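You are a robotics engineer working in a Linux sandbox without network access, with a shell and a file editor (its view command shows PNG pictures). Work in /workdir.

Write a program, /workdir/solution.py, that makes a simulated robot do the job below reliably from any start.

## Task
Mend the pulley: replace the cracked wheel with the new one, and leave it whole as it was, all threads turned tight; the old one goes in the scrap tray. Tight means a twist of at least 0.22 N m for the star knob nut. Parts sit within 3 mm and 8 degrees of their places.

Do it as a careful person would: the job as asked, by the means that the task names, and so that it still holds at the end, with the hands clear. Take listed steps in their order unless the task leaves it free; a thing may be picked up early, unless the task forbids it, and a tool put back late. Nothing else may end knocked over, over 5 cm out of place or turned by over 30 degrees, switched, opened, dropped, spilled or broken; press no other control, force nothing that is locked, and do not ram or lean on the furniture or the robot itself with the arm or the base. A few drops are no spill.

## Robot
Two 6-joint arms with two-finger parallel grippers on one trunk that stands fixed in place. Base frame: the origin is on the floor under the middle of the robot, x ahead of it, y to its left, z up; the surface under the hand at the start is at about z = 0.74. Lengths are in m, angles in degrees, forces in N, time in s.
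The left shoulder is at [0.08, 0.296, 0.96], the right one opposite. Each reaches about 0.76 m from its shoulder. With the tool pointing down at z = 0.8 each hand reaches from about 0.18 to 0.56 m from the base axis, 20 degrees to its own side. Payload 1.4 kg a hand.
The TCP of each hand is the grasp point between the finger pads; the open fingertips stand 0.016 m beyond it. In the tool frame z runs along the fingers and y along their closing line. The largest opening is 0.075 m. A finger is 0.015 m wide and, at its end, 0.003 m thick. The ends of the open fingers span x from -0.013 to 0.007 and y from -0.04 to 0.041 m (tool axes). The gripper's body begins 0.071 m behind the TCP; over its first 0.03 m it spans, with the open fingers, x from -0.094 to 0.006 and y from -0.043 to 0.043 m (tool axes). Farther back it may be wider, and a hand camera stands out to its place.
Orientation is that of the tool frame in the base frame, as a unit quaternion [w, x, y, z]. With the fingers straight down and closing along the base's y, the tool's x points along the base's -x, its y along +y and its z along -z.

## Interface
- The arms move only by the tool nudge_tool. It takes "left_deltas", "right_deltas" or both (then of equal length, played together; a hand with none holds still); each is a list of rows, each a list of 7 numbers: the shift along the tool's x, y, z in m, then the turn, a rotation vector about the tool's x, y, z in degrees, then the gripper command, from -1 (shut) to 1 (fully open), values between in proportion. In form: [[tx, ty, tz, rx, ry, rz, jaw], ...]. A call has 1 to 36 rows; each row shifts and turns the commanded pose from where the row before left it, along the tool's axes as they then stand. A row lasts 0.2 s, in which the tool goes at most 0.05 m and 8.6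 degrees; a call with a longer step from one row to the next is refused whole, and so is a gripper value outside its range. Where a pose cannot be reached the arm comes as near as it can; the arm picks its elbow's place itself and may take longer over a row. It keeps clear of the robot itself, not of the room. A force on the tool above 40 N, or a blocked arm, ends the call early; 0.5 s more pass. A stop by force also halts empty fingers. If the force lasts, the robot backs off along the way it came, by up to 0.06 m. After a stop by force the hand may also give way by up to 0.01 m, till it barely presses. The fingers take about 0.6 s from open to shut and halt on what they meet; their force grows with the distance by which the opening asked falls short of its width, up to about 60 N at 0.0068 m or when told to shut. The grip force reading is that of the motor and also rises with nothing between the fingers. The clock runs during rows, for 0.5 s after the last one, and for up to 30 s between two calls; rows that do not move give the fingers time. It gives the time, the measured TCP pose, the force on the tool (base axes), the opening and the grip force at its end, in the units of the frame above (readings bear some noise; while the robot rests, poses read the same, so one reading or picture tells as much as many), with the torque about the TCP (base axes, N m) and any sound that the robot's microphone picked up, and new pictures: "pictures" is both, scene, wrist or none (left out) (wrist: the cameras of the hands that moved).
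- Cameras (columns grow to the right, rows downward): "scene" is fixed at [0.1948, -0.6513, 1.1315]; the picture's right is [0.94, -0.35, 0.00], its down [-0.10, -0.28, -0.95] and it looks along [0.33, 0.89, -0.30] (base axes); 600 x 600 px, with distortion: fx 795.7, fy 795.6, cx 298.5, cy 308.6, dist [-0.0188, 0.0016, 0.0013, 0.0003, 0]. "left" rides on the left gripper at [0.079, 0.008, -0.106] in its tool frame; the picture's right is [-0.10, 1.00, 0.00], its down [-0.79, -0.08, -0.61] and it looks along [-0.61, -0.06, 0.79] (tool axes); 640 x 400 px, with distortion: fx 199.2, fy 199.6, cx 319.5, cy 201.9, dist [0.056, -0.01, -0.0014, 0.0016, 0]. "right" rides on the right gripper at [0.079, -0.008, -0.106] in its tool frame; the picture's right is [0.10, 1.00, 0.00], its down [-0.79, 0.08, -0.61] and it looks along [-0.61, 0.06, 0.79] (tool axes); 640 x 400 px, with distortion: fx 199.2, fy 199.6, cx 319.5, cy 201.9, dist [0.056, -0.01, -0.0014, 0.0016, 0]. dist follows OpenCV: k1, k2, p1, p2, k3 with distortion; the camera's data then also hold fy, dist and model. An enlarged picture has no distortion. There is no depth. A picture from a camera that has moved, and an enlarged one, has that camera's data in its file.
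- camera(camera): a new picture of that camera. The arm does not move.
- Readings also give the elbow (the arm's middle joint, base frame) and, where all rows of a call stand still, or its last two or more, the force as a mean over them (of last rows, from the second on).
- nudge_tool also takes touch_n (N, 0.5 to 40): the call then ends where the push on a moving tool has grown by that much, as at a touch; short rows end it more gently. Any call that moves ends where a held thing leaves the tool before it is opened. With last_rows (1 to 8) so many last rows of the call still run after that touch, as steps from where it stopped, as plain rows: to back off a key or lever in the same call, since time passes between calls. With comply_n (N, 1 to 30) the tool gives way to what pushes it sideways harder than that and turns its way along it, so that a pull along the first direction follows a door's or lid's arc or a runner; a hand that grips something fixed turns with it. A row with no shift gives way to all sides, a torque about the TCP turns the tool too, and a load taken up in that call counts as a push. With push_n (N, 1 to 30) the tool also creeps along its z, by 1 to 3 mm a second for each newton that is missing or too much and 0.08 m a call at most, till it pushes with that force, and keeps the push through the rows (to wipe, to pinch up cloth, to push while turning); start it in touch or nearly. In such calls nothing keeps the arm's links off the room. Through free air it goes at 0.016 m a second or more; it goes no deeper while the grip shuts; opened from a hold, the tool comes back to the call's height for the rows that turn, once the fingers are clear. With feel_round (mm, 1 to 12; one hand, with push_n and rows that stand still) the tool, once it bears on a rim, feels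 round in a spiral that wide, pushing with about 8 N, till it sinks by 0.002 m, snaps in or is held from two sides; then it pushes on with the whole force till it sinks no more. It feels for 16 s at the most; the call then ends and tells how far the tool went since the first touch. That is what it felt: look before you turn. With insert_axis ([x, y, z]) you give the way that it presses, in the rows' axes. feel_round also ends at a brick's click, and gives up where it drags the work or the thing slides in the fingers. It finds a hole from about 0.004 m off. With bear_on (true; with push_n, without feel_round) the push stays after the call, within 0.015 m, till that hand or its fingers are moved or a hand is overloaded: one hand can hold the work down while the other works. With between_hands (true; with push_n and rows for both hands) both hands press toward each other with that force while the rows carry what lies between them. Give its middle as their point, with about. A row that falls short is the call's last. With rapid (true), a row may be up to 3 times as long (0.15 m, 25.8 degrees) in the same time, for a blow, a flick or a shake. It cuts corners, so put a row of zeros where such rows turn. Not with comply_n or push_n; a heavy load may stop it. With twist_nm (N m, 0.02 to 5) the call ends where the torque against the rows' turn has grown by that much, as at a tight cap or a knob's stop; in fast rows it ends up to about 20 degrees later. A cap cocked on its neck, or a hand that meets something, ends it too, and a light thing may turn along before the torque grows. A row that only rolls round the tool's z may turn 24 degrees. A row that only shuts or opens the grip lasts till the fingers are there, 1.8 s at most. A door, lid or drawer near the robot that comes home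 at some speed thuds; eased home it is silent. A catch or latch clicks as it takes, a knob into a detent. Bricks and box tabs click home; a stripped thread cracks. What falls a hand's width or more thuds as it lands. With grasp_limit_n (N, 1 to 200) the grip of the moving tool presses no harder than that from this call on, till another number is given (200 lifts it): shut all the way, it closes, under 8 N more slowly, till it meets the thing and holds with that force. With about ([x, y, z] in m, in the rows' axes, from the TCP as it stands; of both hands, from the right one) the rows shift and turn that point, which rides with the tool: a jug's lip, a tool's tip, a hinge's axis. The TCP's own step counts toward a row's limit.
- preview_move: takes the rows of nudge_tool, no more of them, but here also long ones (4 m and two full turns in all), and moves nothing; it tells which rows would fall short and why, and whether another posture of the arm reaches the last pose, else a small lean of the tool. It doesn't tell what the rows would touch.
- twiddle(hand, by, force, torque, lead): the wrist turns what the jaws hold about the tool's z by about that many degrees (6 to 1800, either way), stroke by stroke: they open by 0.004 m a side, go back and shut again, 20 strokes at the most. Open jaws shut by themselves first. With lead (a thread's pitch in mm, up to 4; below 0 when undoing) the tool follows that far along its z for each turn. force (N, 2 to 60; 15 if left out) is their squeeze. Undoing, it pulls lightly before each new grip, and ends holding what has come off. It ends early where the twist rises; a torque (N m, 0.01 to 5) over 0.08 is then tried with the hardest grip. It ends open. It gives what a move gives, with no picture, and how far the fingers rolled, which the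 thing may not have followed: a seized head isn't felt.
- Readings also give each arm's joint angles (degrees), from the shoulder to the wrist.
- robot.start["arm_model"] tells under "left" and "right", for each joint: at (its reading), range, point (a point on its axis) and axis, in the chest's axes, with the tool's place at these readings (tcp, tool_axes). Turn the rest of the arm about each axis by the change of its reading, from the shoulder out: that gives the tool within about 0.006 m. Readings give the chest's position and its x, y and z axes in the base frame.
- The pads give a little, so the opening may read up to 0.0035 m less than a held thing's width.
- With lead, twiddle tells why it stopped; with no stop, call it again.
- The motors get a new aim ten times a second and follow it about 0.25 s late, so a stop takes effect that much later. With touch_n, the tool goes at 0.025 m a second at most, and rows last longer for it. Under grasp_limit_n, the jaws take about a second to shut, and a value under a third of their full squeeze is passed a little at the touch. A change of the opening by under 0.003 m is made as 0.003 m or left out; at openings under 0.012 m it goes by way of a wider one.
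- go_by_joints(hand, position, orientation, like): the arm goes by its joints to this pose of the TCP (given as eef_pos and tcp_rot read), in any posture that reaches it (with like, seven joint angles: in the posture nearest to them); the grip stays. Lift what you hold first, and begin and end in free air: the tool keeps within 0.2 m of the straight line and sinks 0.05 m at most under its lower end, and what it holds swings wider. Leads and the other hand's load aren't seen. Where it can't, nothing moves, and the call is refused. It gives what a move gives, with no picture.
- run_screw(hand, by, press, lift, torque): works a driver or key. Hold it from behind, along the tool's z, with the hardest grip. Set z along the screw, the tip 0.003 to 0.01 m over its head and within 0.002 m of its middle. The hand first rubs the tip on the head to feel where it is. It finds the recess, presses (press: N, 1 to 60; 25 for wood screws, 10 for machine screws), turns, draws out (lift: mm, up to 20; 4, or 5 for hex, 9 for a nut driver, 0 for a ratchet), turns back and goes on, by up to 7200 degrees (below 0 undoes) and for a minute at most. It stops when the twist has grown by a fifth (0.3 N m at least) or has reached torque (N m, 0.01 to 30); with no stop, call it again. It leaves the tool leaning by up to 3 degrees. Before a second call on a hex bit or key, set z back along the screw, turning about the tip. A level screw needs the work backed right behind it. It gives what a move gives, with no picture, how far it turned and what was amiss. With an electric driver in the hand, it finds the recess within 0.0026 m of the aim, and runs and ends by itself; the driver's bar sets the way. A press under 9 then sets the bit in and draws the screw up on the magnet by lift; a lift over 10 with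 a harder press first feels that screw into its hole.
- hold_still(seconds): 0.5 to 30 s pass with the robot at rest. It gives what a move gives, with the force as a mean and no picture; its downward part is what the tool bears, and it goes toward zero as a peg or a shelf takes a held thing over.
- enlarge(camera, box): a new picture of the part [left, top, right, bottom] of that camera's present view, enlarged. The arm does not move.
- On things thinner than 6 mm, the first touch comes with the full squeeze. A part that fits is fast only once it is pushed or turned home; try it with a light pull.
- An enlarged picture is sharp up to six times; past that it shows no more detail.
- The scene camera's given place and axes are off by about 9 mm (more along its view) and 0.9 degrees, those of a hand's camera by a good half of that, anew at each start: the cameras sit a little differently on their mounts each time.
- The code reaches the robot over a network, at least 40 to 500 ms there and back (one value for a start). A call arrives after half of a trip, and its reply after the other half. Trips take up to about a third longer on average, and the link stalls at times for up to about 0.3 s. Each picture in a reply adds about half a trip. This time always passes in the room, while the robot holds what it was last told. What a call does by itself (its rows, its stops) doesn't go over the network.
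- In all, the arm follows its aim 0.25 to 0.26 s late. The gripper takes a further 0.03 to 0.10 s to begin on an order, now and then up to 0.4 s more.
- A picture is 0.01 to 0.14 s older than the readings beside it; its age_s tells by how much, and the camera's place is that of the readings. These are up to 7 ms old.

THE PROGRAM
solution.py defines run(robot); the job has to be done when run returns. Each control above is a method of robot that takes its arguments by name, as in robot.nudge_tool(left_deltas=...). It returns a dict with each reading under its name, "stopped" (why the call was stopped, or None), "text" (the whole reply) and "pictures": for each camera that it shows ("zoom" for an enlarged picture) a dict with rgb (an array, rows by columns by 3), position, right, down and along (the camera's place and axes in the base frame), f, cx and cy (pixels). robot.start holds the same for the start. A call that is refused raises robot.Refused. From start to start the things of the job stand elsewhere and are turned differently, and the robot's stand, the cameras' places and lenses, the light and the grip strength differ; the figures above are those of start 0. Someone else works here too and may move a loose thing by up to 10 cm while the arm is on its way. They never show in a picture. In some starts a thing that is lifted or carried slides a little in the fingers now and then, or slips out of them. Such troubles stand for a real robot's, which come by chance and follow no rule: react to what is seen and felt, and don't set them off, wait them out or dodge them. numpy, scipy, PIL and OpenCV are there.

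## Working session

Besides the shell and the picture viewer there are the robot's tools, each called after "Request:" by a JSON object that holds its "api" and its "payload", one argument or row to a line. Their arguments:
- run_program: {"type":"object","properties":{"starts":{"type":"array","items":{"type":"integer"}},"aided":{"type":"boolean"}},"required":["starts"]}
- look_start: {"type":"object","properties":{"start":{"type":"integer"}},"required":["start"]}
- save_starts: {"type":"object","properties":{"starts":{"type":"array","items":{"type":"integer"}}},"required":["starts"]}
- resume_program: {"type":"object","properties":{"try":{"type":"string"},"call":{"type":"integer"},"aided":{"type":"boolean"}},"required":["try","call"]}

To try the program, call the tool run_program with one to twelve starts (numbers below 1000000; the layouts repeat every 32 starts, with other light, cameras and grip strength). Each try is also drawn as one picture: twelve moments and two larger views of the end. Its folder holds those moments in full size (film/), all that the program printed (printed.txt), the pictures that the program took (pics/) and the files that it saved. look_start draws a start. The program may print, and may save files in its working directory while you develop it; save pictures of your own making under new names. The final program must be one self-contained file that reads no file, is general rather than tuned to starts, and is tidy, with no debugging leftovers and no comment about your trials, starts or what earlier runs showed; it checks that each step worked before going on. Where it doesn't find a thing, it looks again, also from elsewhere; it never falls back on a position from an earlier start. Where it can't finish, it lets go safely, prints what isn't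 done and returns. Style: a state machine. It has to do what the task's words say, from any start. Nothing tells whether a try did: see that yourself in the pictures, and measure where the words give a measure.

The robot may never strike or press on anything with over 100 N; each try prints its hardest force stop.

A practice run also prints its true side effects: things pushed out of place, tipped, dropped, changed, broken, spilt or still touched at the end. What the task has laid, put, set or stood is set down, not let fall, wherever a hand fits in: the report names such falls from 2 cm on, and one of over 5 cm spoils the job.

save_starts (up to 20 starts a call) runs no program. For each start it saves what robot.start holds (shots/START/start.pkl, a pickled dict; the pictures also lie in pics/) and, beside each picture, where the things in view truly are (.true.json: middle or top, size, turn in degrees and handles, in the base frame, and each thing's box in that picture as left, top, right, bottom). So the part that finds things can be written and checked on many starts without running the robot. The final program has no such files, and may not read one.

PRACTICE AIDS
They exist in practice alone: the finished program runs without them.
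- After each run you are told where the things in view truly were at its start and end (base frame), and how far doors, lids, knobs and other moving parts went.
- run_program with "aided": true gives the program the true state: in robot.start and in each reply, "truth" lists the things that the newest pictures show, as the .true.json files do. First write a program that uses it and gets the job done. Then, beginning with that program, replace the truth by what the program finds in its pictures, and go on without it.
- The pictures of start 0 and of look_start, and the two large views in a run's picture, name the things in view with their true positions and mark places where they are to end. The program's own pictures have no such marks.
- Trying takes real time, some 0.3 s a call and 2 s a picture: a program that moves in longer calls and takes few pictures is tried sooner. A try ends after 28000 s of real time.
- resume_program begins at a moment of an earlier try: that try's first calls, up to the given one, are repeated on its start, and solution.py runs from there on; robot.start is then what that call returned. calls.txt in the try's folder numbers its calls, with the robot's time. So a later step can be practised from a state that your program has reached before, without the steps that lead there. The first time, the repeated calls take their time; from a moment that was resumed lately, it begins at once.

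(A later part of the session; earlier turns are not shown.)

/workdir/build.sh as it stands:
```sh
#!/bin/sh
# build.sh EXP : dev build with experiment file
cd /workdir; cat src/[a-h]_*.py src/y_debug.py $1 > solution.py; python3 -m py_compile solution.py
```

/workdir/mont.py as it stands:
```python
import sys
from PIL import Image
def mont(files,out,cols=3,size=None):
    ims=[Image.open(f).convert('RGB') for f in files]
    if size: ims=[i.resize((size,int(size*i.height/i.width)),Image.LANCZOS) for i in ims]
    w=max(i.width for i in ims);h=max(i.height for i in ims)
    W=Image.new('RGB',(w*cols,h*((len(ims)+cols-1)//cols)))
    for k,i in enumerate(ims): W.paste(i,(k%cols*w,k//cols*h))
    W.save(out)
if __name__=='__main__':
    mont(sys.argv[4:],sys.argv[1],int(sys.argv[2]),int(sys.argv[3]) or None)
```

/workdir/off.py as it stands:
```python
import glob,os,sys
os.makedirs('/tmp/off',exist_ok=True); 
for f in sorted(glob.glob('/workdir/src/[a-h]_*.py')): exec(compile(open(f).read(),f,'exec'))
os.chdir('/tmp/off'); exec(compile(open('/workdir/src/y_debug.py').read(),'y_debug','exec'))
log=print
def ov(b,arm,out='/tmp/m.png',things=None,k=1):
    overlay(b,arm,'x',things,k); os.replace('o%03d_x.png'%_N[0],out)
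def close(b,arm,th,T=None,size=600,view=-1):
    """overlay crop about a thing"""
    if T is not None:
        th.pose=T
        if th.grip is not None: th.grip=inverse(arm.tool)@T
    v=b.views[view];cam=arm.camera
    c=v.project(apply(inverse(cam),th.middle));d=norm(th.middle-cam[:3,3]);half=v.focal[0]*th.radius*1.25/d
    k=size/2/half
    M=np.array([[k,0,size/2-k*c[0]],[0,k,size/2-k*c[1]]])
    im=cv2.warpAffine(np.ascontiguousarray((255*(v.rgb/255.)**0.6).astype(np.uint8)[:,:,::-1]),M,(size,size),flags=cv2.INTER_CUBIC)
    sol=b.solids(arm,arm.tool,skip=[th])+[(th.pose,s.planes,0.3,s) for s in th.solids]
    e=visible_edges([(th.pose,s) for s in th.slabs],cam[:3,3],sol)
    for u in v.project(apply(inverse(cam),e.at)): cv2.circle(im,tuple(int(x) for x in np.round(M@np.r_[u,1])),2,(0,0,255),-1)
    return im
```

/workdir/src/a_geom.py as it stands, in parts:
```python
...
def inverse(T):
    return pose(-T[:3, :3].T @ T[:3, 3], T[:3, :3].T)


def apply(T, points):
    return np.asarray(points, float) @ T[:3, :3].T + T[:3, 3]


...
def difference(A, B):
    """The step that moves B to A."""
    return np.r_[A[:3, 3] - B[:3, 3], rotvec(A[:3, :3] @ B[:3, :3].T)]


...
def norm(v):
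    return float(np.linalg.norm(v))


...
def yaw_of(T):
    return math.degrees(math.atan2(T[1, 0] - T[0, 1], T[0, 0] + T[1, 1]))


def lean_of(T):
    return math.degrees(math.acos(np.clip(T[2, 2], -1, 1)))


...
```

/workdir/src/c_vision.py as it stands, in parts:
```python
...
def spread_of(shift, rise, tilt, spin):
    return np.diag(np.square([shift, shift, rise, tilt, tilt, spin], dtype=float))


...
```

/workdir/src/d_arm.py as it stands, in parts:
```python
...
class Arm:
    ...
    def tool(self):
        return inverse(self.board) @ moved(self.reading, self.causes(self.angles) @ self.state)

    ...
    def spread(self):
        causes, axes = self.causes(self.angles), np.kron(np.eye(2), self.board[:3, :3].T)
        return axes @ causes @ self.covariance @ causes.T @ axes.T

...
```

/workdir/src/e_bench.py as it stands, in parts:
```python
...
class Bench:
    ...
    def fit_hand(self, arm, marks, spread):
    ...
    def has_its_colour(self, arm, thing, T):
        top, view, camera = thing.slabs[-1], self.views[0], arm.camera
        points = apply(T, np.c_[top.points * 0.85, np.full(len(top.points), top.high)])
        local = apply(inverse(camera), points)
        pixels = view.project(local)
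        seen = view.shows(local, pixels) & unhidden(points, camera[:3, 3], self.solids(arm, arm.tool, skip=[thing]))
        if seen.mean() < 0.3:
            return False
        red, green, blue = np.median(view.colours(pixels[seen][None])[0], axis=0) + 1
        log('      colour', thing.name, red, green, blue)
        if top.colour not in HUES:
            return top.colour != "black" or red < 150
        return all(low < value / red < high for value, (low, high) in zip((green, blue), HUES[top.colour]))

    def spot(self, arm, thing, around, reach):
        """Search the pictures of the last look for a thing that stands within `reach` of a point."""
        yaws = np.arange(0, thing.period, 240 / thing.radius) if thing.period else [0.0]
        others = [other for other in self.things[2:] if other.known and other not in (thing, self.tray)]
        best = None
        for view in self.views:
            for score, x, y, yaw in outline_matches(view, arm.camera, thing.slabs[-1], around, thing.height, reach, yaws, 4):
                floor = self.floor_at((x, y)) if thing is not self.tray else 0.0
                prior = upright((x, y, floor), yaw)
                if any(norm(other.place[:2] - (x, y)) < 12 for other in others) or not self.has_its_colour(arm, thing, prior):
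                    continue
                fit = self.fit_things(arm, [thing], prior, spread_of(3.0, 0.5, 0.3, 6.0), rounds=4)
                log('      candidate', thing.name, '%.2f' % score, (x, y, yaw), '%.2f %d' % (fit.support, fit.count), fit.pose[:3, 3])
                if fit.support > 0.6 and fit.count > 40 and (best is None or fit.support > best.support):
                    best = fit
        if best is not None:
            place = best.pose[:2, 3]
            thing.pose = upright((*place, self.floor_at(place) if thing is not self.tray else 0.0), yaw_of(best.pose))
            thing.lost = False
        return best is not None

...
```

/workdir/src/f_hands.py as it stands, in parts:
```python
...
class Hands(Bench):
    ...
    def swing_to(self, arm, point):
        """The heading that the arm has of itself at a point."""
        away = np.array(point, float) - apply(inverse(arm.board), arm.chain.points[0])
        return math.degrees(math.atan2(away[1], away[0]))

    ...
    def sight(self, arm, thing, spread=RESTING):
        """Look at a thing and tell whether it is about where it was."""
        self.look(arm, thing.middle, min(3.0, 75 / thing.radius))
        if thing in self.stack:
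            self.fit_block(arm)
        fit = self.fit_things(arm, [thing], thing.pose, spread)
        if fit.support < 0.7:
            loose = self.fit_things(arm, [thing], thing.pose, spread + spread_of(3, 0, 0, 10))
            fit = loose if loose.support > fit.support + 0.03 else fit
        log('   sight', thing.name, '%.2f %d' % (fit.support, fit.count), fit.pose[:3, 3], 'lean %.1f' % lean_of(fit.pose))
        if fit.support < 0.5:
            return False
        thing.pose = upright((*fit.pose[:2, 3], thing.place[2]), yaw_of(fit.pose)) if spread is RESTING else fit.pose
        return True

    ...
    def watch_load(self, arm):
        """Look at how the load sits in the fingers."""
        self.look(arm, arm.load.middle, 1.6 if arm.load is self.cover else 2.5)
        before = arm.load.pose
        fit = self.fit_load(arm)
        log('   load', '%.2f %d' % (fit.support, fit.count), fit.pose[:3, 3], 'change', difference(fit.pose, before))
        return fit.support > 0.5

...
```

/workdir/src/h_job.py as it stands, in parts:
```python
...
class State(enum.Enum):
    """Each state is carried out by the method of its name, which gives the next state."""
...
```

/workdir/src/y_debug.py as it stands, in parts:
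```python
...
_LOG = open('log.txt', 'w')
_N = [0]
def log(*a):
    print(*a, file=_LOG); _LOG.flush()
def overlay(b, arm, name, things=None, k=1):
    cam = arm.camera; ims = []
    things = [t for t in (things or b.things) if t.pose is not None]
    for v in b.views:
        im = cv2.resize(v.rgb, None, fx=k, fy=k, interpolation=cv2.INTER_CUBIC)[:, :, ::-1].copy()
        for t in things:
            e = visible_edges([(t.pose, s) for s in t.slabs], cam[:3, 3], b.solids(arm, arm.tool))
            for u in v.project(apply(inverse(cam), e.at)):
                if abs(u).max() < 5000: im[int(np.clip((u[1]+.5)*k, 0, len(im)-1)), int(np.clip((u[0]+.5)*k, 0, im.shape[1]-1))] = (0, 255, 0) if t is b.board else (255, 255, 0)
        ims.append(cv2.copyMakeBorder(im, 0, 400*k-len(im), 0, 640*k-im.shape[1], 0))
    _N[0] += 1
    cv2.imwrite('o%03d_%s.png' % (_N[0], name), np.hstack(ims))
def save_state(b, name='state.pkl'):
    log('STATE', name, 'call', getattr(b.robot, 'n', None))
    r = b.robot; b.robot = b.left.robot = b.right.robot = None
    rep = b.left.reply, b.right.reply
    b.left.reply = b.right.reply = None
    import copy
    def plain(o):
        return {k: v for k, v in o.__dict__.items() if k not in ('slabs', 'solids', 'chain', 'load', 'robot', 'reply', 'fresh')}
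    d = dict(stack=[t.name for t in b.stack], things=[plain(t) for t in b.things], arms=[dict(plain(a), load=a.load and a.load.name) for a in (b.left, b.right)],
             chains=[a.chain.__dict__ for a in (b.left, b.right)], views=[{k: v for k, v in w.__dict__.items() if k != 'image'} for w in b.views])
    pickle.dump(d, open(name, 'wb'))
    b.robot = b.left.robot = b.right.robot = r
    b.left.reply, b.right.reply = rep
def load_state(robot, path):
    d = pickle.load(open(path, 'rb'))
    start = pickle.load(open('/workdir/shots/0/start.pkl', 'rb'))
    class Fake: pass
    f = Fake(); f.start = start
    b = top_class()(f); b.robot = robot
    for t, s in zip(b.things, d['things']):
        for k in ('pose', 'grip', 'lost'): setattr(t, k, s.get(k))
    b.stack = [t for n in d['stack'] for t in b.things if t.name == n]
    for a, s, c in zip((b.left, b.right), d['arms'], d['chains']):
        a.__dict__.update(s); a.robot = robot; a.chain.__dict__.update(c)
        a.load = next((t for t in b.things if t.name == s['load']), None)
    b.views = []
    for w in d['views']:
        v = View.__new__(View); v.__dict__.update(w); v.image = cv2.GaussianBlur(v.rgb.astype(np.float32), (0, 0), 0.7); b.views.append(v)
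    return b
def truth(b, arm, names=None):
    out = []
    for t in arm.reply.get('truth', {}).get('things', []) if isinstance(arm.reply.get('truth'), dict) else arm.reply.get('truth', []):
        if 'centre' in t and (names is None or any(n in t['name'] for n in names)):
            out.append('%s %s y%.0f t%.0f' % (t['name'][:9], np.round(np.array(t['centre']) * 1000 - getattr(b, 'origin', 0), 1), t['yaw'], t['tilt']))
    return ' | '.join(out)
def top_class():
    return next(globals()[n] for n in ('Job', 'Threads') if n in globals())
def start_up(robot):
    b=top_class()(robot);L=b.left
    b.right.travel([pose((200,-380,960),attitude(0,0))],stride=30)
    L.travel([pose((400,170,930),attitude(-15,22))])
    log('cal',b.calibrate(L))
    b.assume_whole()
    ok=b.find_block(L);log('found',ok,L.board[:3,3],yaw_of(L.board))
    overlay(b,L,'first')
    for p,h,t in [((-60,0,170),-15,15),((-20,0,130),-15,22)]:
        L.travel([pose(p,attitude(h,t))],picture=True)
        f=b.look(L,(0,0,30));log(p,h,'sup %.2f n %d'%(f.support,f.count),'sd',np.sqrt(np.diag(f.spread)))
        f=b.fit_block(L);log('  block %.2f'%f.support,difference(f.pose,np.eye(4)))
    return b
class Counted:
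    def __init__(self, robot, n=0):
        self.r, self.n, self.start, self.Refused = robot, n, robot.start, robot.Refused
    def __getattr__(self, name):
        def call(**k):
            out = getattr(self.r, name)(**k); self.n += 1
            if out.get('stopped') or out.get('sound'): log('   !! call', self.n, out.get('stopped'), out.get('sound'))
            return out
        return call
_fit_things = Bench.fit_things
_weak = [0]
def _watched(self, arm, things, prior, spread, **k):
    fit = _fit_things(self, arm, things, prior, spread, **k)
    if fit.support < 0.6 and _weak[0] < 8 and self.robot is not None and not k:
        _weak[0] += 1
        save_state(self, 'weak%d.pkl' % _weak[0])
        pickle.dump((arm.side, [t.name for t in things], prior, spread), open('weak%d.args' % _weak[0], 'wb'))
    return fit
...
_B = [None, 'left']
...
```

```bash
cd /workdir && python3 - <<'EOF'
def sub(p,a,b):
    s=open(p).read(); assert a in s,(p,a); open(p,'w').write(s.replace(a,b))
def between(p,a,b,new):
    s=open(p).read(); i=s.index(a); j=s.index(b,i) if b else len(s); open(p,'w').write(s[:i]+new+s[j:])
sub('src/f_hands.py',"away = np.array(point, float) - apply(inverse(arm.board), arm.chain.points[0])","away = point[:2] - apply(inverse(arm.board), arm.chain.points[0])[:2]")
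sub('src/f_hands.py',"'lean %.1f' % lean_of(fit.pose))","'lean %.1f' % lean_of(fit.pose), tru(self, thing))")
sub('src/f_hands.py',"'change', difference(fit.pose, before))","'change', difference(fit.pose, before), tru(self, arm.load))")
sub('src/e_bench.py',"        log('      colour', thing.name, red, green, blue)\n","")
sub('src/e_bench.py',"(x, y, yaw), '%.2f %d'","np.array([x, y, yaw]), '%.2f %d'")
sub('src/y_debug.py',"""    print(*a, file=_LOG); _LOG.flush()
""","""    print(*a, file=_LOG); _LOG.flush()
    if a and a[0] in ('==', '!!TROUBLE') and _B[0] is not None and _B[0].robot is not None:
        _N[0] += 1; b = _B[0]
        save_state(b, 'st%03d_%s.pkl' % (_N[0], a[1] if a[0] == '==' else 'trouble'))
        if a[0] != '==':
            import traceback; print(''.join(traceback.format_exc().splitlines(True)[-9:]), file=_LOG)
            try: overlay(b, getattr(b, _B[1]), 'trouble')
            except Exception: pass
def tru(b, thing):
    r = b.robot
    if r is None or not getattr(r, 'truth', None): return ''
    key = {'cracked wheel': 'cracked', 'new wheel': 'new wh', 'scrap tray': 'scrap tray'}.get(thing.name, thing.name.split()[0])
    c = [(np.array(t['centre']) * 1000 - r.origin - (0, 0, thing.height / 2), t) for t in r.truth if 'centre' in t and key in t['name']]
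    if not c: return 'TRUE -'
    p, t = min(c, key=lambda c: norm(c[0] - thing.place) if thing.pose is not None else 0)
    return 'TRUE %s t%.0f' % (np.round(p, 1), t['tilt'])
""")
sub('src/y_debug.py',"log('STATE', name, 'call', getattr(b.robot, 'n', None))","log('STATE', name, 'call', getattr(b.robot, 'n', None), 't %.0f cpu %.0f' % (getattr(b.robot, 'time', 0), time.process_time()))")
sub('src/y_debug.py',"d = dict(stack=","d = dict(step=b.step.name, tight=[t.name for t in b.tight], truth=getattr(r, 'truth', None), origin=getattr(r, 'origin', None), stack=")
sub('src/y_debug.py',"    b.stack = [t for n in d['stack']","""    b.step = State[d.get('step', 'SURVEY')]; b.tight = [t for t in b.things if t.name in d.get('tight', [])]
    b.true, b.origin = d.get('truth'), d.get('origin')
    if robot is not None and b.origin is not None: robot.origin = b.origin
    b.stack = [t for n in d['stack']""")
between('src/y_debug.py','def truth(b','_fit_things =','''def top_class():
    return Job
class Counted:
    def __init__(self, robot, n=0):
        self.r, self.n, self.start, self.Refused = robot, n, robot.start, robot.Refused
        self.truth, self.origin, self.time = None, None, 0
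        self.note(robot.start)
    def note(self, out):
        t = out.get('truth')
        self.time = out.get('time', self.time)
        if t:
            self.truth = t.get('things', []) if isinstance(t, dict) else t
            for x in self.truth:
                if 'board' in x['name'] and self.origin is None: self.origin = np.array(x['centre']) * 1000 - (45, 0, 0)
    def __getattr__(self, name):
        def call(**k):
            out = getattr(self.r, name)(**k); self.n += 1; self.note(out)
            if out.get('sound') or (out.get('stopped') and 'torque grew' not in out['stopped']): log('   !! call', self.n, out.get('stopped'), out.get('sound'))
            return out
        return call
def resumed(robot, path, call, state=None):
    b = load_state(Counted(robot, call), path); _B[0] = b
    first = State[state] if state else b.step
    b.survey = lambda: first
    return b
''')
sub('src/y_debug.py',"if fit.support < 0.6 and _weak[0] < 8","if fit.support < 0.55 and _weak[0] < 6")
EOF
cat > exp.py <<'EOF'
@guarded
def run(robot):
    b=Job(Counted(robot)); _B[0]=b
    b.run(); log('END',b.robot.n,'calls cpu',time.process_time())
EOF
cp exp.py exp_full.py; ./build.sh exp.py; nproc; free -g | head -2; df -h /workdir | tail -1; du -sh runs
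```

```text
2
               total        used        free      shared  buff/cache   available
Mem:               3           0           3           0           0           3
/dev/vda        252G  2.6G   79G   4% /
1019M	runs
```

Request:
{"api": "run_program", "payload": {
  "starts": [0,5,11,18],
  "aided": true
}}

```text
start 0: the program ran to its end; ended at 880 s after 571 calls; force stops 0; side effects: none; picture: runs/023_start0/film.png
truly, at the start (base frame, m): small black wheel middle [0.505, 0.134, 0.768], turned -90.0 degrees; new wheel middle [0.485, 0.005, 0.759], turned -90.0 degrees; pulley block cover middle [0.505, 0.17, 0.793], turned -90.0 degrees; thick washer middle [0.505, 0.206, 0.798], turned -90.0 degrees; brass spacer middle [0.505, 0.134, 0.784], turned -90.0 degrees; thick washer middle [0.505, 0.134, 0.798], turned -90.0 degrees; star knob nut middle [0.505, 0.206, 0.81], turned -90.0 degrees; star knob nut middle [0.505, 0.134, 0.81], turned -90.0 degrees; cracked wheel middle [0.505, 0.206, 0.768], turned -90.0 degrees; scrap top [0.515, -0.12, 0.753], turned -90.0 degrees; pulley block base middle [0.505, 0.17, 0.778], turned -90.0 degrees; pulley project board middle [0.55, 0.17, 0.749], turned -90.0 degrees; scrap tray middle [0.515, -0.12, 0.761], turned -90.0 degrees
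truly, at the end (base frame, m): small black wheel middle [0.505, 0.134, 0.768], turned -90.0 degrees; new wheel middle [0.485, 0.005, 0.759], turned -90.0 degrees; pulley block cover middle [0.505, 0.388, 0.761], turned -90.0 degrees; thick washer middle [0.418, 0.32, 0.751], turned -53.0 degrees; brass spacer middle [0.505, 0.134, 0.784], turned -90.0 degrees; thick washer middle [0.43, 0.37, 0.751], turned -62.0 degrees; star knob nut middle [0.433, 0.27, 0.759], turned -24.0 degrees; star knob nut middle [0.424, 0.209, 0.759], turned -29.0 degrees; cracked wheel middle [0.576, -0.009, 0.759], turned -98.0 degrees; scrap top [0.515, -0.12, 0.753], turned -90.0 degrees
SCRAP: -23 is not a number from 0 to 640
SCRAP: -23 is not a number from 0 to 640
SCRAP: -23 is not a number from 0 to 640
SCRAP: -23 is not a number from 0 to 640
SCRAP: the cracked wheel is not where it should be
SCRAP: -23 is not a number from 0 to 640
SCRAP: -23 is not a number from 0 to 640
SCRAP: the cracked wheel is not where it should be
Not done: put the cracked wheel in the scrap tray; put on the new wheel, the spacer, the cover and the washers; screw the knobs on tight; check the result.

start 5: the program ran to its end; ended at 825 s after 525 calls; force stops 0; side effects: pb base tipped; pb base was pushed out of place; picture: runs/023_start5/film.png
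truly, at the start (base frame, m): small black wheel middle [0.505, 0.084, 0.768], turned -90.0 degrees; new wheel middle [0.475, -0.032, 0.759], turned 178.0 degrees; pulley block cover middle [0.505, 0.12, 0.793], turned -90.0 degrees; thick washer middle [0.505, 0.156, 0.798], turned -90.0 degrees; thick washer middle [0.505, 0.084, 0.798], turned -90.0 degrees; star knob nut middle [0.505, 0.156, 0.81], turned -90.0 degrees; star knob nut middle [0.505, 0.084, 0.81], turned -90.0 degrees; cracked wheel middle [0.505, 0.156, 0.768], turned -90.0 degrees; scrap top [0.515, -0.17, 0.753], turned -90.0 degrees; pulley block base middle [0.505, 0.12, 0.778], turned -90.0 degrees; pulley project board middle [0.55, 0.12, 0.749], turned -90.0 degrees; scrap tray middle [0.515, -0.17, 0.761], turned -90.0 degrees
truly, at the end (base frame, m): small black wheel middle [0.434, 0.07, 0.774], turned -158.0 degrees; new wheel middle [0.476, -0.032, 0.759], turned 178.0 degrees; pulley block cover middle [0.505, 0.339, 0.761], turned -90.0 degrees; brass spacer middle [0.427, 0.109, 0.755], turned -115.0 degrees; thick washer middle [0.43, 0.28, 0.751], turned -77.0 degrees; brass spacer middle [0.437, 0.043, 0.755], turned -146.0 degrees; thick washer middle [0.438, 0.329, 0.751], turned -74.0 degrees; star knob nut middle [0.433, 0.221, 0.759], turned -30.0 degrees; star knob nut middle [0.429, 0.162, 0.763], turned -69.0 degrees; cracked wheel middle [0.557, -0.012, 0.759], turned 147.0 degrees; scrap top [0.516, -0.17, 0.753], turned -90.0 degrees
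SCRAP: the cracked wheel does not lift
RECOVER: something is in the way of the cracked wheel
RECOVER: the cracked wheel is not where it should be
SCRAP: the fingers missed the cracked wheel
SCRAP: the cracked wheel is not where it should be
SCRAP: the fingers missed the cracked wheel
SCRAP: the cracked wheel is not where it should be
SCRAP: the right hand was stopped on its way
Not done: put the cracked wheel in the scrap tray; put on the new wheel, the spacer, the cover and the washers; screw the knobs on tight; check the result.

start 11: the program ran to its end; ended at 632 s after 292 calls; force stops 0; side effects: none; picture: runs/023_start11/film.png
truly, at the start (base frame, m): small black wheel middle [0.555, 0.184, 0.768], turned -90.0 degrees; new wheel middle [0.535, 0.055, 0.759], turned -90.0 degrees; pulley block cover middle [0.555, 0.22, 0.793], turned -90.0 degrees; thick washer middle [0.555, 0.256, 0.798], turned -90.0 degrees; thick washer middle [0.555, 0.184, 0.798], turned -90.0 degrees; star knob nut middle [0.555, 0.256, 0.81], turned -90.0 degrees; star knob nut middle [0.555, 0.184, 0.81], turned -90.0 degrees; cracked wheel middle [0.555, 0.256, 0.768], turned -90.0 degrees; scrap top [0.565, -0.07, 0.753], turned -90.0 degrees; pulley block base middle [0.555, 0.22, 0.778], turned -90.0 degrees; scrap tray middle [0.565, -0.07, 0.761], turned -90.0 degrees; pulley project board middle [0.6, 0.22, 0.749], turned -90.0 degrees
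truly, at the end (base frame, m): small black wheel middle [0.555, 0.184, 0.771], turned -93.0 degrees; new wheel middle [0.535, 0.055, 0.759], turned -90.0 degrees; pulley block cover middle [0.56, 0.219, 0.797], turned -92.0 degrees; thick washer middle [0.563, 0.255, 0.801], turned -93.0 degrees; thick washer middle [0.56, 0.183, 0.801], turned -92.0 degrees; star knob nut middle [0.565, 0.255, 0.818], turned 135.0 degrees; star knob nut middle [0.561, 0.183, 0.813], turned -92.0 degrees; cracked wheel middle [0.557, 0.255, 0.771], turned -89.0 degrees; scrap top [0.565, -0.07, 0.753], turned -90.0 degrees; pulley block base middle [0.558, 0.22, 0.781], turned -92.0 degrees; pulley project board middle [0.6, 0.22, 0.749], turned -90.0 degrees; scrap tray middle [0.565, -0.07, 0.761], turned -90.0 degrees
KNOBS_OFF: the knob 1 is not where it should be
RECOVER: the knob 1 is nowhere to be seen
KNOBS_OFF: the knob 1 is not where it should be
KNOBS_OFF: the knob 1 is not where it should be
KNOBS_OFF: the knob 1 is not where it should be
KNOBS_OFF: the knob 1 is not where it should be
KNOBS_OFF: the knob 1 is not where it should be
KNOBS_OFF: the knob 1 is not where it should be
Not done: unscrew the knobs; take off the washers, the cover and the spacer; put the cracked wheel in the scrap tray; put on the new wheel, the spacer, the cover and the washers; screw the knobs on tight; check the result.

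start 18: the program ran to its end; ended at 792 s after 613 calls; force stops 0; side effects: none; picture: runs/023_start18/film.png
truly, at the start (base frame, m): small black wheel middle [0.505, 0.084, 0.768], turned -90.0 degrees; new wheel middle [0.485, -0.045, 0.759], turned -90.0 degrees; pulley block cover middle [0.505, 0.12, 0.793], turned -90.0 degrees; thick washer middle [0.505, 0.156, 0.798], turned -90.0 degrees; thick washer middle [0.505, 0.084, 0.798], turned -90.0 degrees; star knob nut middle [0.505, 0.156, 0.81], turned -90.0 degrees; star knob nut middle [0.505, 0.084, 0.81], turned -90.0 degrees; cracked wheel middle [0.505, 0.156, 0.768], turned -90.0 degrees; scrap top [0.515, -0.17, 0.753], turned -90.0 degrees; pulley block base middle [0.505, 0.12, 0.778], turned -90.0 degrees; pulley project board middle [0.55, 0.12, 0.749], turned -90.0 degrees; scrap tray middle [0.515, -0.17, 0.761], turned -90.0 degrees
truly, at the end (base frame, m): small black wheel middle [0.505, 0.084, 0.768], turned -90.0 degrees; new wheel middle [0.485, -0.045, 0.759], turned -90.0 degrees; pulley block cover middle [0.549, 0.213, 0.751], turned -49.0 degrees; brass spacer middle [0.427, 0.109, 0.755], turned -116.0 degrees; thick washer middle [0.418, 0.271, 0.751], turned -63.0 degrees; brass spacer middle [0.506, 0.084, 0.784], turned -90.0 degrees; thick washer middle [0.427, 0.32, 0.751], turned -72.0 degrees; star knob nut middle [0.434, 0.219, 0.759], turned -31.0 degrees; star knob nut middle [0.423, 0.161, 0.759], turned -33.0 degrees; cracked wheel middle [0.577, -0.061, 0.759], turned -129.0 degrees; scrap top [0.515, -0.17, 0.753], turned -90.0 degrees
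STRIP: the cover slipped out of the fingers
SCRAP: -23 is not a number from 0 to 640
SCRAP: -23 is not a number from 0 to 640
SCRAP: -23 is not a number from 0 to 640
SCRAP: the cracked wheel slipped out of the fingers
SCRAP: -23 is not a number from 0 to 640
SCRAP: -23 is not a number from 0 to 640
SCRAP: -23 is not a number from 0 to 640
SCRAP: -23 is not a number from 0 to 640
Not done: put the cracked wheel in the scrap tray; put on the new wheel, the spacer, the cover and the washers; screw the knobs on tight; check the result.
```

```bash
cd /workdir; cut -c1-150 runs/023_start11/log.txt | grep -v -e "   gap" -e candidate -e '^  File' -e '^    [a-z~^]' -e "~~^" | head -60
```

```text
== SURVEY
STATE st001_SURVEY.pkl call 0 t 0 cpu 0
met right [560.95 245.88 749.  ]
   (look 0.81 843 [ 0.41  2.63 -1.64 -0.13  0.19 -0.07] )
met left [535.98 217.75 749.  ]
   (look 0.90 891 [ 0.8  -1.54 -1.21  0.14  0.14 -0.03] )
way 0 0.6518987341772152
STATE weak1.pkl call 35 t 50 cpu 5
way 180 0.38175675675675674
== KNOBS_OFF
STATE st002_KNOBS_OFF.pkl call 35 t 50 cpu 5
unscrew knob 1 -5.580898419773983 120 14
   sight knob 1 0.89 254 [-0.15 35.92 50.69] lean 0.0 TRUE [ 0.  36.  50.5] t0
   sight knob 1 0.82 258 [-0.08 35.88 50.83] lean 0.3 TRUE [ 0.  36.  50.5] t0
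   stroke 120 False Tz 0.01 rise 1.5 F [5.7 1.3 0.4]
   sight knob 1 0.81 254 [-0.07 35.82 51.19] lean 0.1 TRUE [ 0.  36.  51.5] t0
   stroke 120 False Tz -0.1 rise 0.0 F [-10.4   0.9   0. ]
   (look 0.87 317 [ 0.2  -1.98  0.39  0.13 -0.11 -0.16] )
   sight knob 1 0.84 254 [ 0.01 35.82 51.64] lean 0.1 TRUE [ 0.  36.  51.5] t0
   stroke 120 False Tz -0.1 rise 0.5 F [-11.5   1.3   0.5]
   sight knob 1 0.81 258 [ 0.03 35.81 52.1 ] lean 0.3 TRUE [ 0.  36.  52.5] t0
   stroke 120 False Tz -0.12 rise 0.2 F [-12.2   0.8  -0.2]
   sight knob 1 0.83 254 [ 0.12 35.79 52.52] lean 0.2 TRUE [ 0.  36.  52.5] t0
   stroke 120 False Tz -0.12 rise 0.5 F [-11.8   1.3   0.4]
STATE weak2.pkl call 74 t 120 cpu 7
   sight knob 1 0.55 254 [-0.41 35.99 52.95] lean 0.2 TRUE [ 0.  36.  52.5] t0
   stroke 120 False Tz -0.07 rise 0.5 F [ 5.6 -0.4  0.6]
   sight knob 1 0.81 260 [-0.39 35.87 53.41] lean 0.3 TRUE [ 0.  36.  53.5] t0
   stroke 120 False Tz -0.05 rise 0.5 F [-10.2   0.5  -0.1]
   sight knob 1 0.81 258 [-0.45 35.9  53.74] lean 0.1 TRUE [ 0.  36.  53.5] t0
   stroke 120 False Tz -0.12 rise 0.5 F [-8.4  2.  -0.7]
   sight knob 1 0.82 260 [-0.44 35.99 54.11] lean 0.3 TRUE [ 0.  36.  54.5] t0
   stroke 120 False Tz -0.07 rise 1.3 F [ 6.7 -0.2  2.9]
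   sight knob 1 0.81 256 [-0.3  36.04 54.68] lean 0.3 TRUE [ 0.  36.  54.5] t0
   stroke 120 False Tz -0.11 rise 0.4 F [-11.2   1.5  -0.5]
   sight knob 1 0.80 260 [-0.37 35.97 55.06] lean 0.3 TRUE [ 0.  36.  55.5] t0
   stroke 120 False Tz -0.1 rise 1.8 F [-0.4 -0.1 -1.7]
   pull 2.1 [-2.4 -0.7 -4.4]
   (look 0.69 327 [ 0.78 -0.42  0.9  -0.02 -0.02 -0.05] )
STATE weak3.pkl call 116 t 196 cpu 9
STATE weak4.pkl call 116 t 196 cpu 9
   sight knob 1 0.45 242 [-0.49 36.07 55.52] lean 0.2 TRUE [ 0.  36.  55.5] t0
!!TROUBLE KNOBS_OFF the knob 1 is not where it should be
STATE st003_trouble.pkl call 116 t 196 cpu 9
<run_path>.Trouble: the knob 1 is not where it should be

== RECOVER
STATE st005_RECOVER.pkl call 116 t 196 cpu 9
   (look 0.79 868 [ 0.1   0.57  2.11  0.23 -0.09 -0.11] )
!!TROUBLE RECOVER the knob 1 is nowhere to be seen
STATE st006_trouble.pkl call 153 t 306 cpu 15
Traceback (most recent call last):
<run_path>.Trouble: the knob 1 is nowhere to be seen

== RECOVER
STATE st008_RECOVER.pkl call 153 t 306 cpu 16
   (look 0.58 857 [ 0.09 -0.63  0.31 -0.04  0.02  0.1 ] )
== KNOBS_OFF
STATE st009_KNOBS_OFF.pkl call 167 t 354 cpu 18
unscrew knob 1 -5.559351828145444 120 14
```

```bash
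cd /workdir && cut -c1-150 runs/023_start5/log.txt | grep -v -e "   gap" -e candidate -e '^  File' -e '^    [a-z~^]' -e "~~^" | awk '/== SCRAP/{p=1} p' | head -40; grep -n -B12 -m1 TROUBLE runs/023_start0/log.txt | cut -c1-150; grep -A14 -m1 TROUBLE runs/023_start0/log.txt | cut -c1-150
```

```text
== SCRAP
STATE st004_SCRAP.pkl call 376 t 569 cpu 21
reach cracked wheel [-0.7, 3.709430791777052]
pick cracked wheel right merit 1.5 heading 47 tilt 34
   (look 0.86 458 [-7.3  -0.75 -2.11 -0.24  0.4   0.42] )
   sight cracked wheel 0.76 516 [-0.21 36.37  9.  ] lean 0.1 TRUE [ 0. 37.  9.] t0
   (look 0.80 465 [-2.64 -1.15 -2.66 -0.19  0.18  0.25] )
   sight cracked wheel 0.70 520 [-0.18 36.48  8.95] lean 0.1 TRUE [ 0. 37.  9.] t0
   (look 0.84 437 [-1.69  1.    0.63 -0.09 -0.09  0.21] )
   sight cracked wheel 0.62 526 [-0.24 36.41  8.98] lean 0.1 TRUE [ 0. 37.  9.] t0
   at [ 1.21  1.06  6.64  0.34 -0.19  0.04] F [-1.9 -1.4 -0.8]
   gripped 0.69 [ 0.4   0.5  -0.71 -0.02 -0.04 -0.  ]
!!TROUBLE SCRAP the cracked wheel does not lift
STATE st005_trouble.pkl call 418 t 630 cpu 25
Traceback (most recent call last):
<run_path>.Trouble: the cracked wheel does not lift

== RECOVER
STATE st007_RECOVER.pkl call 418 t 630 cpu 26
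   (look 0.29 552 [ 0.1  -0.02 -0.03  0.    0.   -0.02] )
STATE weak5.pkl call 423 t 638 cpu 27
   load 0.56 532 [13.55 12.1  52.09] change [-1.17 -1.64  0.1  -2.22  1.68  0.  ] TRUE [12. 21. 59.] t23
!!TROUBLE RECOVER something is in the way of the cracked wheel
STATE st008_trouble.pkl call 423 t 638 cpu 27
<run_path>.Trouble: something is in the way of the cracked wheel

== RECOVER
STATE st010_RECOVER.pkl call 423 t 638 cpu 27
   (look 0.47 238 [0. 0. 0. 0. 0. 0.] )
   load 0.58 538 [ 62.05 -84.27   1.04] change [ 0.11 -0.14  0.51 -0.18 -1.22 -0.  ] TRUE [ 64. -81.   7.] t14
   (look 0.68 351 [ 3.16  1.28  1.16 -0.28 -0.35  0.08] )
STATE weak6.pkl call 434 t 662 cpu 29
   sight cracked wheel 0.21 580 [ 61.63 -86.35   0.  ] lean 0.0 TRUE [  58. -114.    0.] t0
!!TROUBLE RECOVER the cracked wheel is not where it should be
STATE st011_trouble.pkl call 434 t 662 cpu 29
<run_path>.Trouble: the cracked wheel is not where it should be

== RECOVER
STATE st013_RECOVER.pkl call 434 t 662 cpu 29
== SCRAP
172-== SCRAP
173-STATE st004_SCRAP.pkl call 362 t 579 cpu 22
174-reach cracked wheel [7.24564563798067, -0.7]
175-pick cracked wheel left merit 7.2 heading -28 tilt 34
176-   (look 0.78 602 [-0.35  1.17  1.6  -0.23  0.09 -0.09] )
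177-   sight cracked wheel 0.73 512 [-0.43 35.8   9.01] lean 0.1 TRUE [ 0. 36.  9.] t0
178-   sight cracked wheel 0.68 506 [-0.46 35.83  8.96] lean 0.1 TRUE [ 0. 36.  9.] t0
179-   sight cracked wheel 0.62 522 [-0.31 35.73  8.85] lean 0.0 TRUE [ 0. 36.  9.] t0
180-   at [-0.71  0.86 -1.24  0.09  0.01 -0.28] F [-1.9  0.9  0.1]
181-   gap 57.1
182-   gripped 0.56 [ 0.12 -0.06 -0.16  0.02 -0.19  0.  ]
183-   load 0.57 560 [-1.77 36.55 62.91] change [-0.02 -0.04 -0.02  0.01  0.1   0.  ] TRUE [-1. 36. 63.] t1
184:!!TROUBLE SCRAP -23 is not a number from 0 to 640
!!TROUBLE SCRAP -23 is not a number from 0 to 640
STATE st005_trouble.pkl call 381 t 608 cpu 26
                ~~~~~~~~~~~~~~~~~~^^^^^^^^^^^^^^^^^^^^^^^^^^^
  File "solution.py", line 1798, in call
    out = getattr(self.r, name)(**k); self.n += 1; self.note(out)
           ~~~~~~~~~~~~^^
Refused: -23 is not a number from 0 to 640

== RECOVER
STATE st007_RECOVER.pkl call 381 t 608 cpu 26
   load 0.59 558 [  54.97 -143.85    1.06] change [-0.01 -0.02  0.   -0.08 -0.01 -0.  ] TRUE [  55. -144.    1.] t1
```

```bash
cd /workdir && cat > lg.sh <<'EOF'
#!/bin/sh
# lg.sh RUN : tidy log
cut -c1-160 /workdir/runs/$1/log.txt | grep -v -e "   gap" -e '^  File' -e '^    [a-z~^]' -e "~~^" -e '^Traceback' -e '^<run_path' -e '^$' -e 'STATE weak'
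EOF
chmod +x lg.sh; ./lg.sh 023_start11 | grep -v candidate | awk '/st009/{p=1} p' | head -30; echo; ./lg.sh 023_start18 | grep -v candidate | awk '/pick cover/{p=1} p' | head -24;  ./lg.sh 023_start18 | grep -v candidate | grep -B6 -A12 "wheel slipped"; ls runs/023_start11 | tr '\n' ' '
```

```text
STATE st009_KNOBS_OFF.pkl call 167 t 354 cpu 18
unscrew knob 1 -5.559351828145444 120 14
   (look 0.44 421 [0. 0. 0. 0. 0. 0.] )
   sight knob 1 0.15 238 [ 69.43 131.38   0.19] lean 0.0 TRUE [ 0.  36.  55.5] t0
   (look 0.56 371 [ 6.74 -0.28 -0.83 -0.01  0.27  0.6 ] )
   sight knob 1 0.08 218 [ 68.27 128.91  -1.56] lean 0.1 TRUE [ 0.  36.  55.5] t0
!!TROUBLE KNOBS_OFF the knob 1 is not where it should be
STATE st010_trouble.pkl call 174 t 371 cpu 20
== RECOVER
STATE st012_RECOVER.pkl call 174 t 371 cpu 20
   (look 0.93 379 [-0.46 -3.3   0.65 -0.31  0.15 -0.54] )
   (look 0.91 141 [ 2.25  0.72  2.65  0.12 -0.35  0.04] )
   (look 0.98 156 [ 0.81 -1.18 -1.9   0.17 -0.08  0.08] )
== KNOBS_OFF
STATE st013_KNOBS_OFF.pkl call 216 t 470 cpu 25
unscrew knob 1 -5.650680030559177 120 18
   sight knob 1 0.00 0 [68.61 31.09  0.  ] lean 0.0 TRUE [10.  35.  58.5] t9
   sight knob 1 0.00 0 [68.61 31.09  0.  ] lean 0.0 TRUE [10.  35.  58.5] t9
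!!TROUBLE KNOBS_OFF the knob 1 is not where it should be
STATE st014_trouble.pkl call 224 t 482 cpu 25
== RECOVER
STATE st016_RECOVER.pkl call 224 t 482 cpu 25
== KNOBS_OFF
STATE st017_KNOBS_OFF.pkl call 234 t 507 cpu 27
unscrew knob 1 -5.650680030559177 120 18
   sight knob 1 0.00 0 [71.21 24.07  0.  ] lean 0.0 TRUE [10.  35.  58.5] t9
   sight knob 1 0.00 0 [71.21 24.07  0.  ] lean 0.0 TRUE [10.  35.  58.5] t9
!!TROUBLE KNOBS_OFF the knob 1 is not where it should be
STATE st018_trouble.pkl call 242 t 525 cpu 27
== RECOVER

pick cover left merit 9.1 heading -90 tilt 14
   sight cover 0.85 446 [ 0.39 -0.83 42.05] lean 0.1 TRUE [ 1.  -1.  41.6] t0
   sight cover 0.94 448 [ 0.44 -0.88 41.91] lean 0.0 TRUE [ 1.  -1.  41.6] t0
   sight cover 0.93 446 [ 0.51 -0.89 41.93] lean 0.0 TRUE [ 1.  -1.  41.6] t0
   at [ 0.34 -0.37  0.72 -0.13 -0.01 -0.16] F [-0.2  0.9 -0.3]
   gripped 0.92 [-0.11  0.04 -0.89 -0.    0.5   0.01]
   load 0.94 416 [-2.44  0.47 61.29] change [ 0.01  0.06 -0.09  0.1  -0.06 -0.  ] TRUE [-2.   0.  61.6] t1
   !! call 296 stopped in row 10 (left hand): the held thing left the tool; the commanded pose is now the measured one None
!!TROUBLE STRIP the cover slipped out of the fingers
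STATE st004_trouble.pkl call 296 t 443 cpu 19
== RECOVER
STATE st006_RECOVER.pkl call 296 t 443 cpu 19
== STRIP
STATE st007_STRIP.pkl call 302 t 452 cpu 20
pick spacer 1 left merit 9.8 heading -20 tilt 14
   sight spacer 1 0.78 138 [-0.58 35.47 29.43] lean 0.0 TRUE [-1. 35. 29.] t0
   sight spacer 1 0.88 138 [-0.69 35.46 29.46] lean 0.1 TRUE [-1. 35. 29.] t0
   sight spacer 1 0.83 138 [-0.72 35.48 29.45] lean 0.1 TRUE [-1. 35. 29.] t0
   at [ 0.65  0.62 -1.04  0.05 -0.03  0.26] F [ 6.3 -1.6  1.1]
   gripped 0.88 [-0.13  0.3   0.14  0.6   1.81 -0.  ]
   load 0.82 94 [-2.32 35.86 62.84] change [-0.13 -0.07 -0.1   0.26  0.63  0.  ] TRUE [-2. 35. 62.] t1
   load 0.88 92 [-75.53  -9.08  20.03] change [ 0.09  0.05  0.03 -0.03 -0.25  0.  ] TRUE [-76. -10.  20.] t3
   down [-78.26 -10.33   0.79] F [ 0.8 -1.3  1. ] strain [ 0.58 -1.67 -2.56]
   down [-78.21 -10.22   0.42] F [-1.   0.7  1.9] strain [ 0.63 -1.77 -5.16]
   sight cracked wheel 0.73 562 [  71.35 -179.12   -0.02] lean 0.0 TRUE [  71. -179.    0.] t0
   sight cracked wheel 0.73 566 [  71.32 -179.14   -0.04] lean 0.1 TRUE [  71. -179.    0.] t0
   at [ 0.15  0.73  0.41 -0.05 -0.05 -0.02] F [ 0.2 -0.6  0.7]
   gripped 0.66 [ 0.46  0.18 -0.16 -0.08 -0.11 -0.  ]
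   load 0.67 542 [  71.8  -178.72   11.22] change [-0.01  0.01 -0.    0.09  0.08 -0.  ] TRUE [  71. -179.   11.] t0
   !! call 473 stopped in row 5 (right hand): the held thing left the tool; the commanded pose is now the measured one None
!!TROUBLE SCRAP the cracked wheel slipped out of the fingers
STATE st021_trouble.pkl call 473 t 642 cpu 41
== RECOVER
STATE st023_RECOVER.pkl call 473 t 642 cpu 42
== SCRAP
STATE st024_SCRAP.pkl call 479 t 650 cpu 43
reach cracked wheel [-1.0, 9.5]
pick cracked wheel right merit 9.5 heading 54 tilt 22
   sight cracked wheel 0.77 496 [  54.79 -202.97   -0.02] lean 0.1 TRUE [  55. -203.    0.] t0
   sight cracked wheel 0.75 456 [  54.73 -202.92   -0.03] lean 0.1 TRUE [  55. -203.    0.] t0
   sight cracked wheel 0.76 426 [  54.77 -202.58   -0.07] lean 0.1 TRUE [  55. -203.    0.] t0
   at [ 0.46 -0.59 -0.9   0.01 -0.25  0.2 ] F [2.6 0.8 3.7]
   gripped 0.71 [-0.02 -0.16 -0.8  -0.3  -0.22 -0.  ]
calls.txt film film.png log.txt o004_trouble.png o007_trouble.png o011_trouble.png o015_trouble.png o019_trouble.png o023_trouble.png o027_trouble.png o031_trouble.png pics printed.txt solution.py st001_SURVEY.pkl st002_KNOBS_OFF.pkl st003_trouble.pkl st005_RECOVER.pkl st006_trouble.pkl st008_RECOVER.pkl st009_KNOBS_OFF.pkl st010_trouble.pkl st012_RECOVER.pkl st013_KNOBS_OFF.pkl st014_trouble.pkl st016_RECOVER.pkl st017_KNOBS_OFF.pkl st018_trouble.pkl st020_RECOVER.pkl st021_KNOBS_OFF.pkl st022_trouble.pkl st024_RECOVER.pkl st025_KNOBS_OFF.pkl st026_trouble.pkl st028_RECOVER.pkl st029_KNOBS_OFF.pkl st030_trouble.pkl st032_GIVE_UP.pkl weak1.args weak1.pkl weak2.args weak2.pkl weak3.args weak3.pkl weak4.args weak4.pkl weak5.args weak5.pkl weak6.args weak6.pkl 
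```

```bash
cd /workdir && python3 mont.py /tmp/m.png 1 1280 runs/023_start11/o004_trouble.png $(ls runs/023_start18/o*trouble.png | head -1) $(ls runs/023_start18/o*trouble.png | sed -n 5p)
```

```text
(no output)
```

View /tmp/m.png

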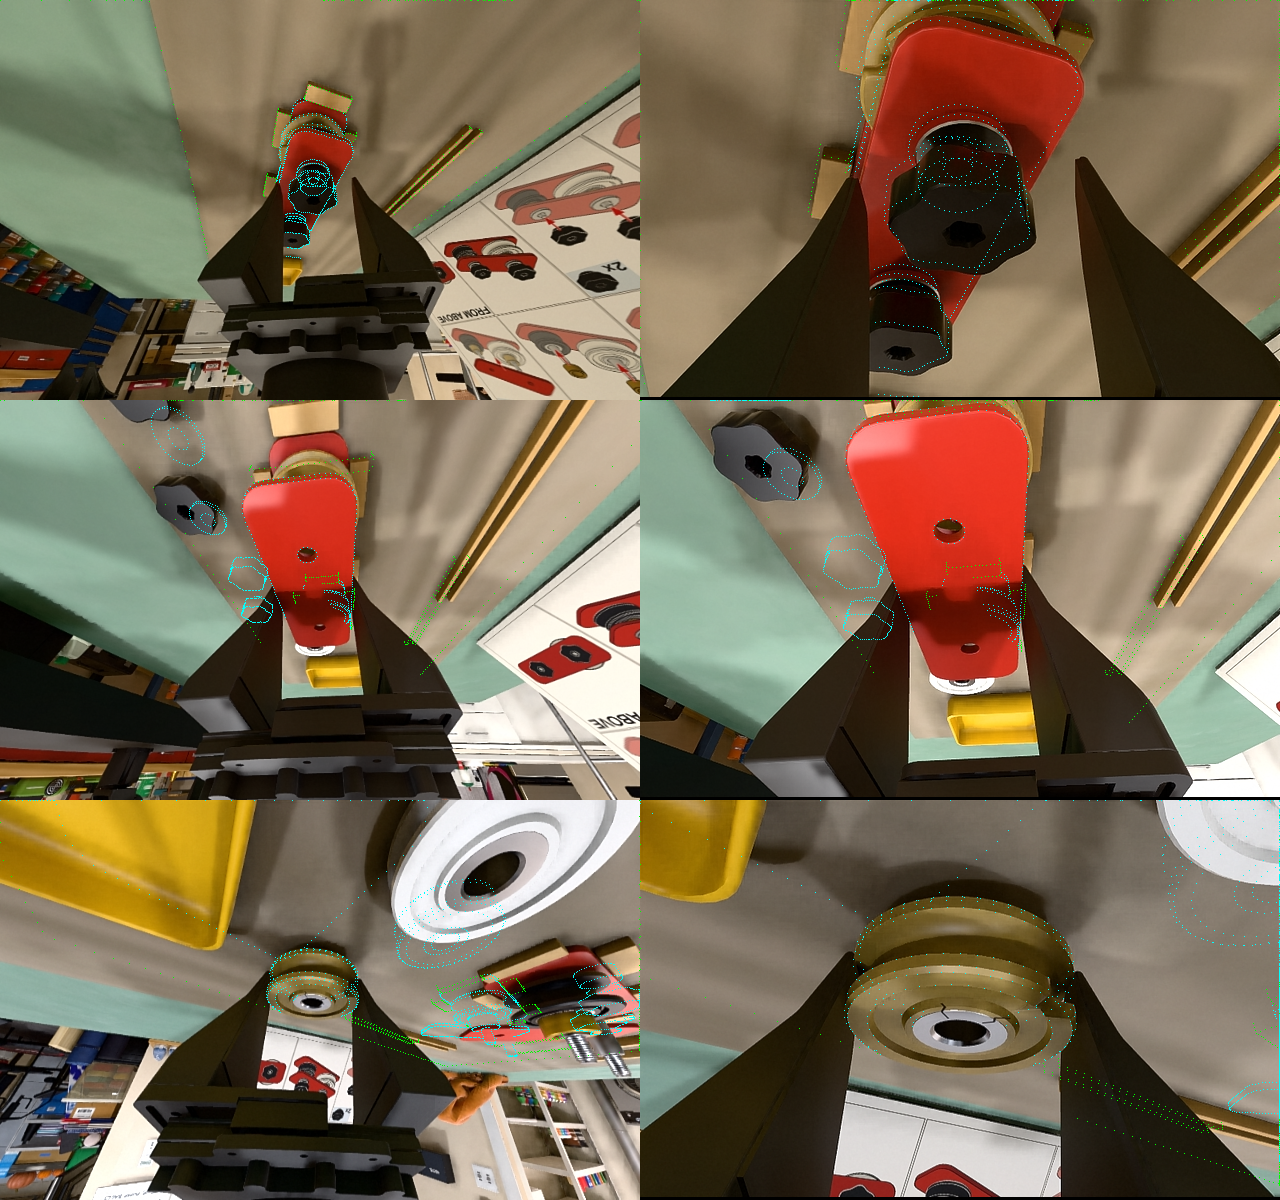

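```bash
cd /workdir && cat > t23.py <<'EOF'
exec(open('/workdir/off.py').read())
import time
for f in ('023_start11/st003_trouble.pkl','023_start11/weak2.pkl','022_start3/weak1.pkl','022_start3/weak2.pkl'):
    b=load_state(None,'/workdir/runs/'+f);L=b.left
    print(f,L.tool[:3,3],'sd',np.sqrt(np.diag(L.spread())),'base',b.base.place,yaw_of(b.base.pose),L.play)
    for marks in ([b.board],[b.board,b.base,b.cover]):
        for sp in (spread_of(1,1,.2,.2),spread_of(2,2,.4,.4)):
            t=time.time();fit=b.fit_hand(L,marks,sp)
            print('  ',len(marks),'%.2f %d'%(fit.support,fit.count),difference(fit.pose,L.tool),np.sqrt(np.diag(fit.spread)),'%.2fs'%(time.time()-t))
EOF
python3 t23.py
```

```text
023_start11/st003_trouble.pkl [ 0.27 40.01 76.95] sd [0.19 0.2  0.23 0.12 0.09 0.08] base [-0.21  0.09 -0.01] 0.4550792632465981 [-0.09 -1.   -1.    1.   -1.   -1.  ]
   1 0.68 326 [ 0.04  0.    0.04  0.01  0.02 -0.  ] [0.19 0.2  0.23 0.12 0.09 0.08] 0.09s
   1 0.68 326 [ 0.07  0.01  0.06  0.01  0.03 -0.  ] [0.21 0.21 0.26 0.14 0.1  0.08] 0.18s
   3 0.54 763 [ 0.    0.01  0.02 -0.    0.01  0.  ] [0.09 0.13 0.18 0.1  0.06 0.07] 0.13s
   3 0.54 763 [ 0.    0.02  0.03 -0.01  0.01  0.01] [0.09 0.13 0.19 0.11 0.06 0.07] 0.30s
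023_start11/weak2.pkl [-0.83 39.63 74.92] sd [0.16 0.19 0.24 0.12 0.09 0.07] base [-0.32 -0.03 -0.03] 0.11559524434010549 [ 0.23  0.23  0.54  0.23 -1.   -1.  ]
   1 0.78 328 [-0.03  0.07 -0.05 -0.08 -0.02  0.02] [0.16 0.19 0.23 0.12 0.09 0.07] 0.14s
   1 0.78 328 [-0.05  0.09 -0.08 -0.12 -0.03  0.02] [0.16 0.2  0.25 0.14 0.1  0.08] 0.34s
   3 0.65 664 [ 0.03  0.09  0.11 -0.06  0.03  0.02] [0.08 0.12 0.17 0.1  0.06 0.06] 0.21s
   3 0.65 664 [ 0.02  0.11  0.12 -0.08  0.04  0.03] [0.08 0.13 0.18 0.11 0.06 0.07] 0.30s
022_start3/weak1.pkl [-4.36 37.   75.76] sd [0.13 0.14 0.17 0.06 0.07 0.04] base [-0.34  0.6  -0.04] 0.21772616829869346 [-1. -1.  1. -1.  1.  1.]
   1 0.81 496 [-0.02  0.   -0.03  0.01 -0.02  0.01] [0.13 0.14 0.17 0.06 0.07 0.04] 0.09s
   1 0.81 496 [-0.02  0.   -0.03  0.01 -0.02  0.01] [0.14 0.14 0.18 0.06 0.08 0.04] 0.19s
   3 0.71 957 [-0.02  0.02  0.06 -0.01  0.01 -0.01] [0.08 0.09 0.11 0.04 0.05 0.04] 0.15s
   3 0.70 957 [-0.02  0.03  0.07 -0.01  0.01 -0.01] [0.08 0.09 0.11 0.04 0.05 0.04] 0.32s
022_start3/weak2.pkl [ -7.64 -35.57  67.42] sd [0.15 0.15 0.18 0.05 0.06 0.06] base [ 0.03 -0.26 -0.08] -0.8139435246160026 [-1. -1.  1. -1. -1. -1.]
   1 0.77 401 [-0.    0.01 -0.08  0.01 -0.03 -0.  ] [0.15 0.15 0.19 0.05 0.06 0.06] 0.09s
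   1 0.77 401 [-0.    0.01 -0.08  0.01 -0.03 -0.  ] [0.15 0.16 0.2  0.05 0.07 0.07] 0.19s
   3 0.69 813 [-0.06 -0.01  0.11 -0.    0.01 -0.  ] [0.1  0.11 0.13 0.04 0.04 0.06] 0.14s
   3 0.68 813 [-0.07 -0.02  0.11 -0.    0.02 -0.  ] [0.1  0.11 0.13 0.05 0.05 0.06] 0.31s
```

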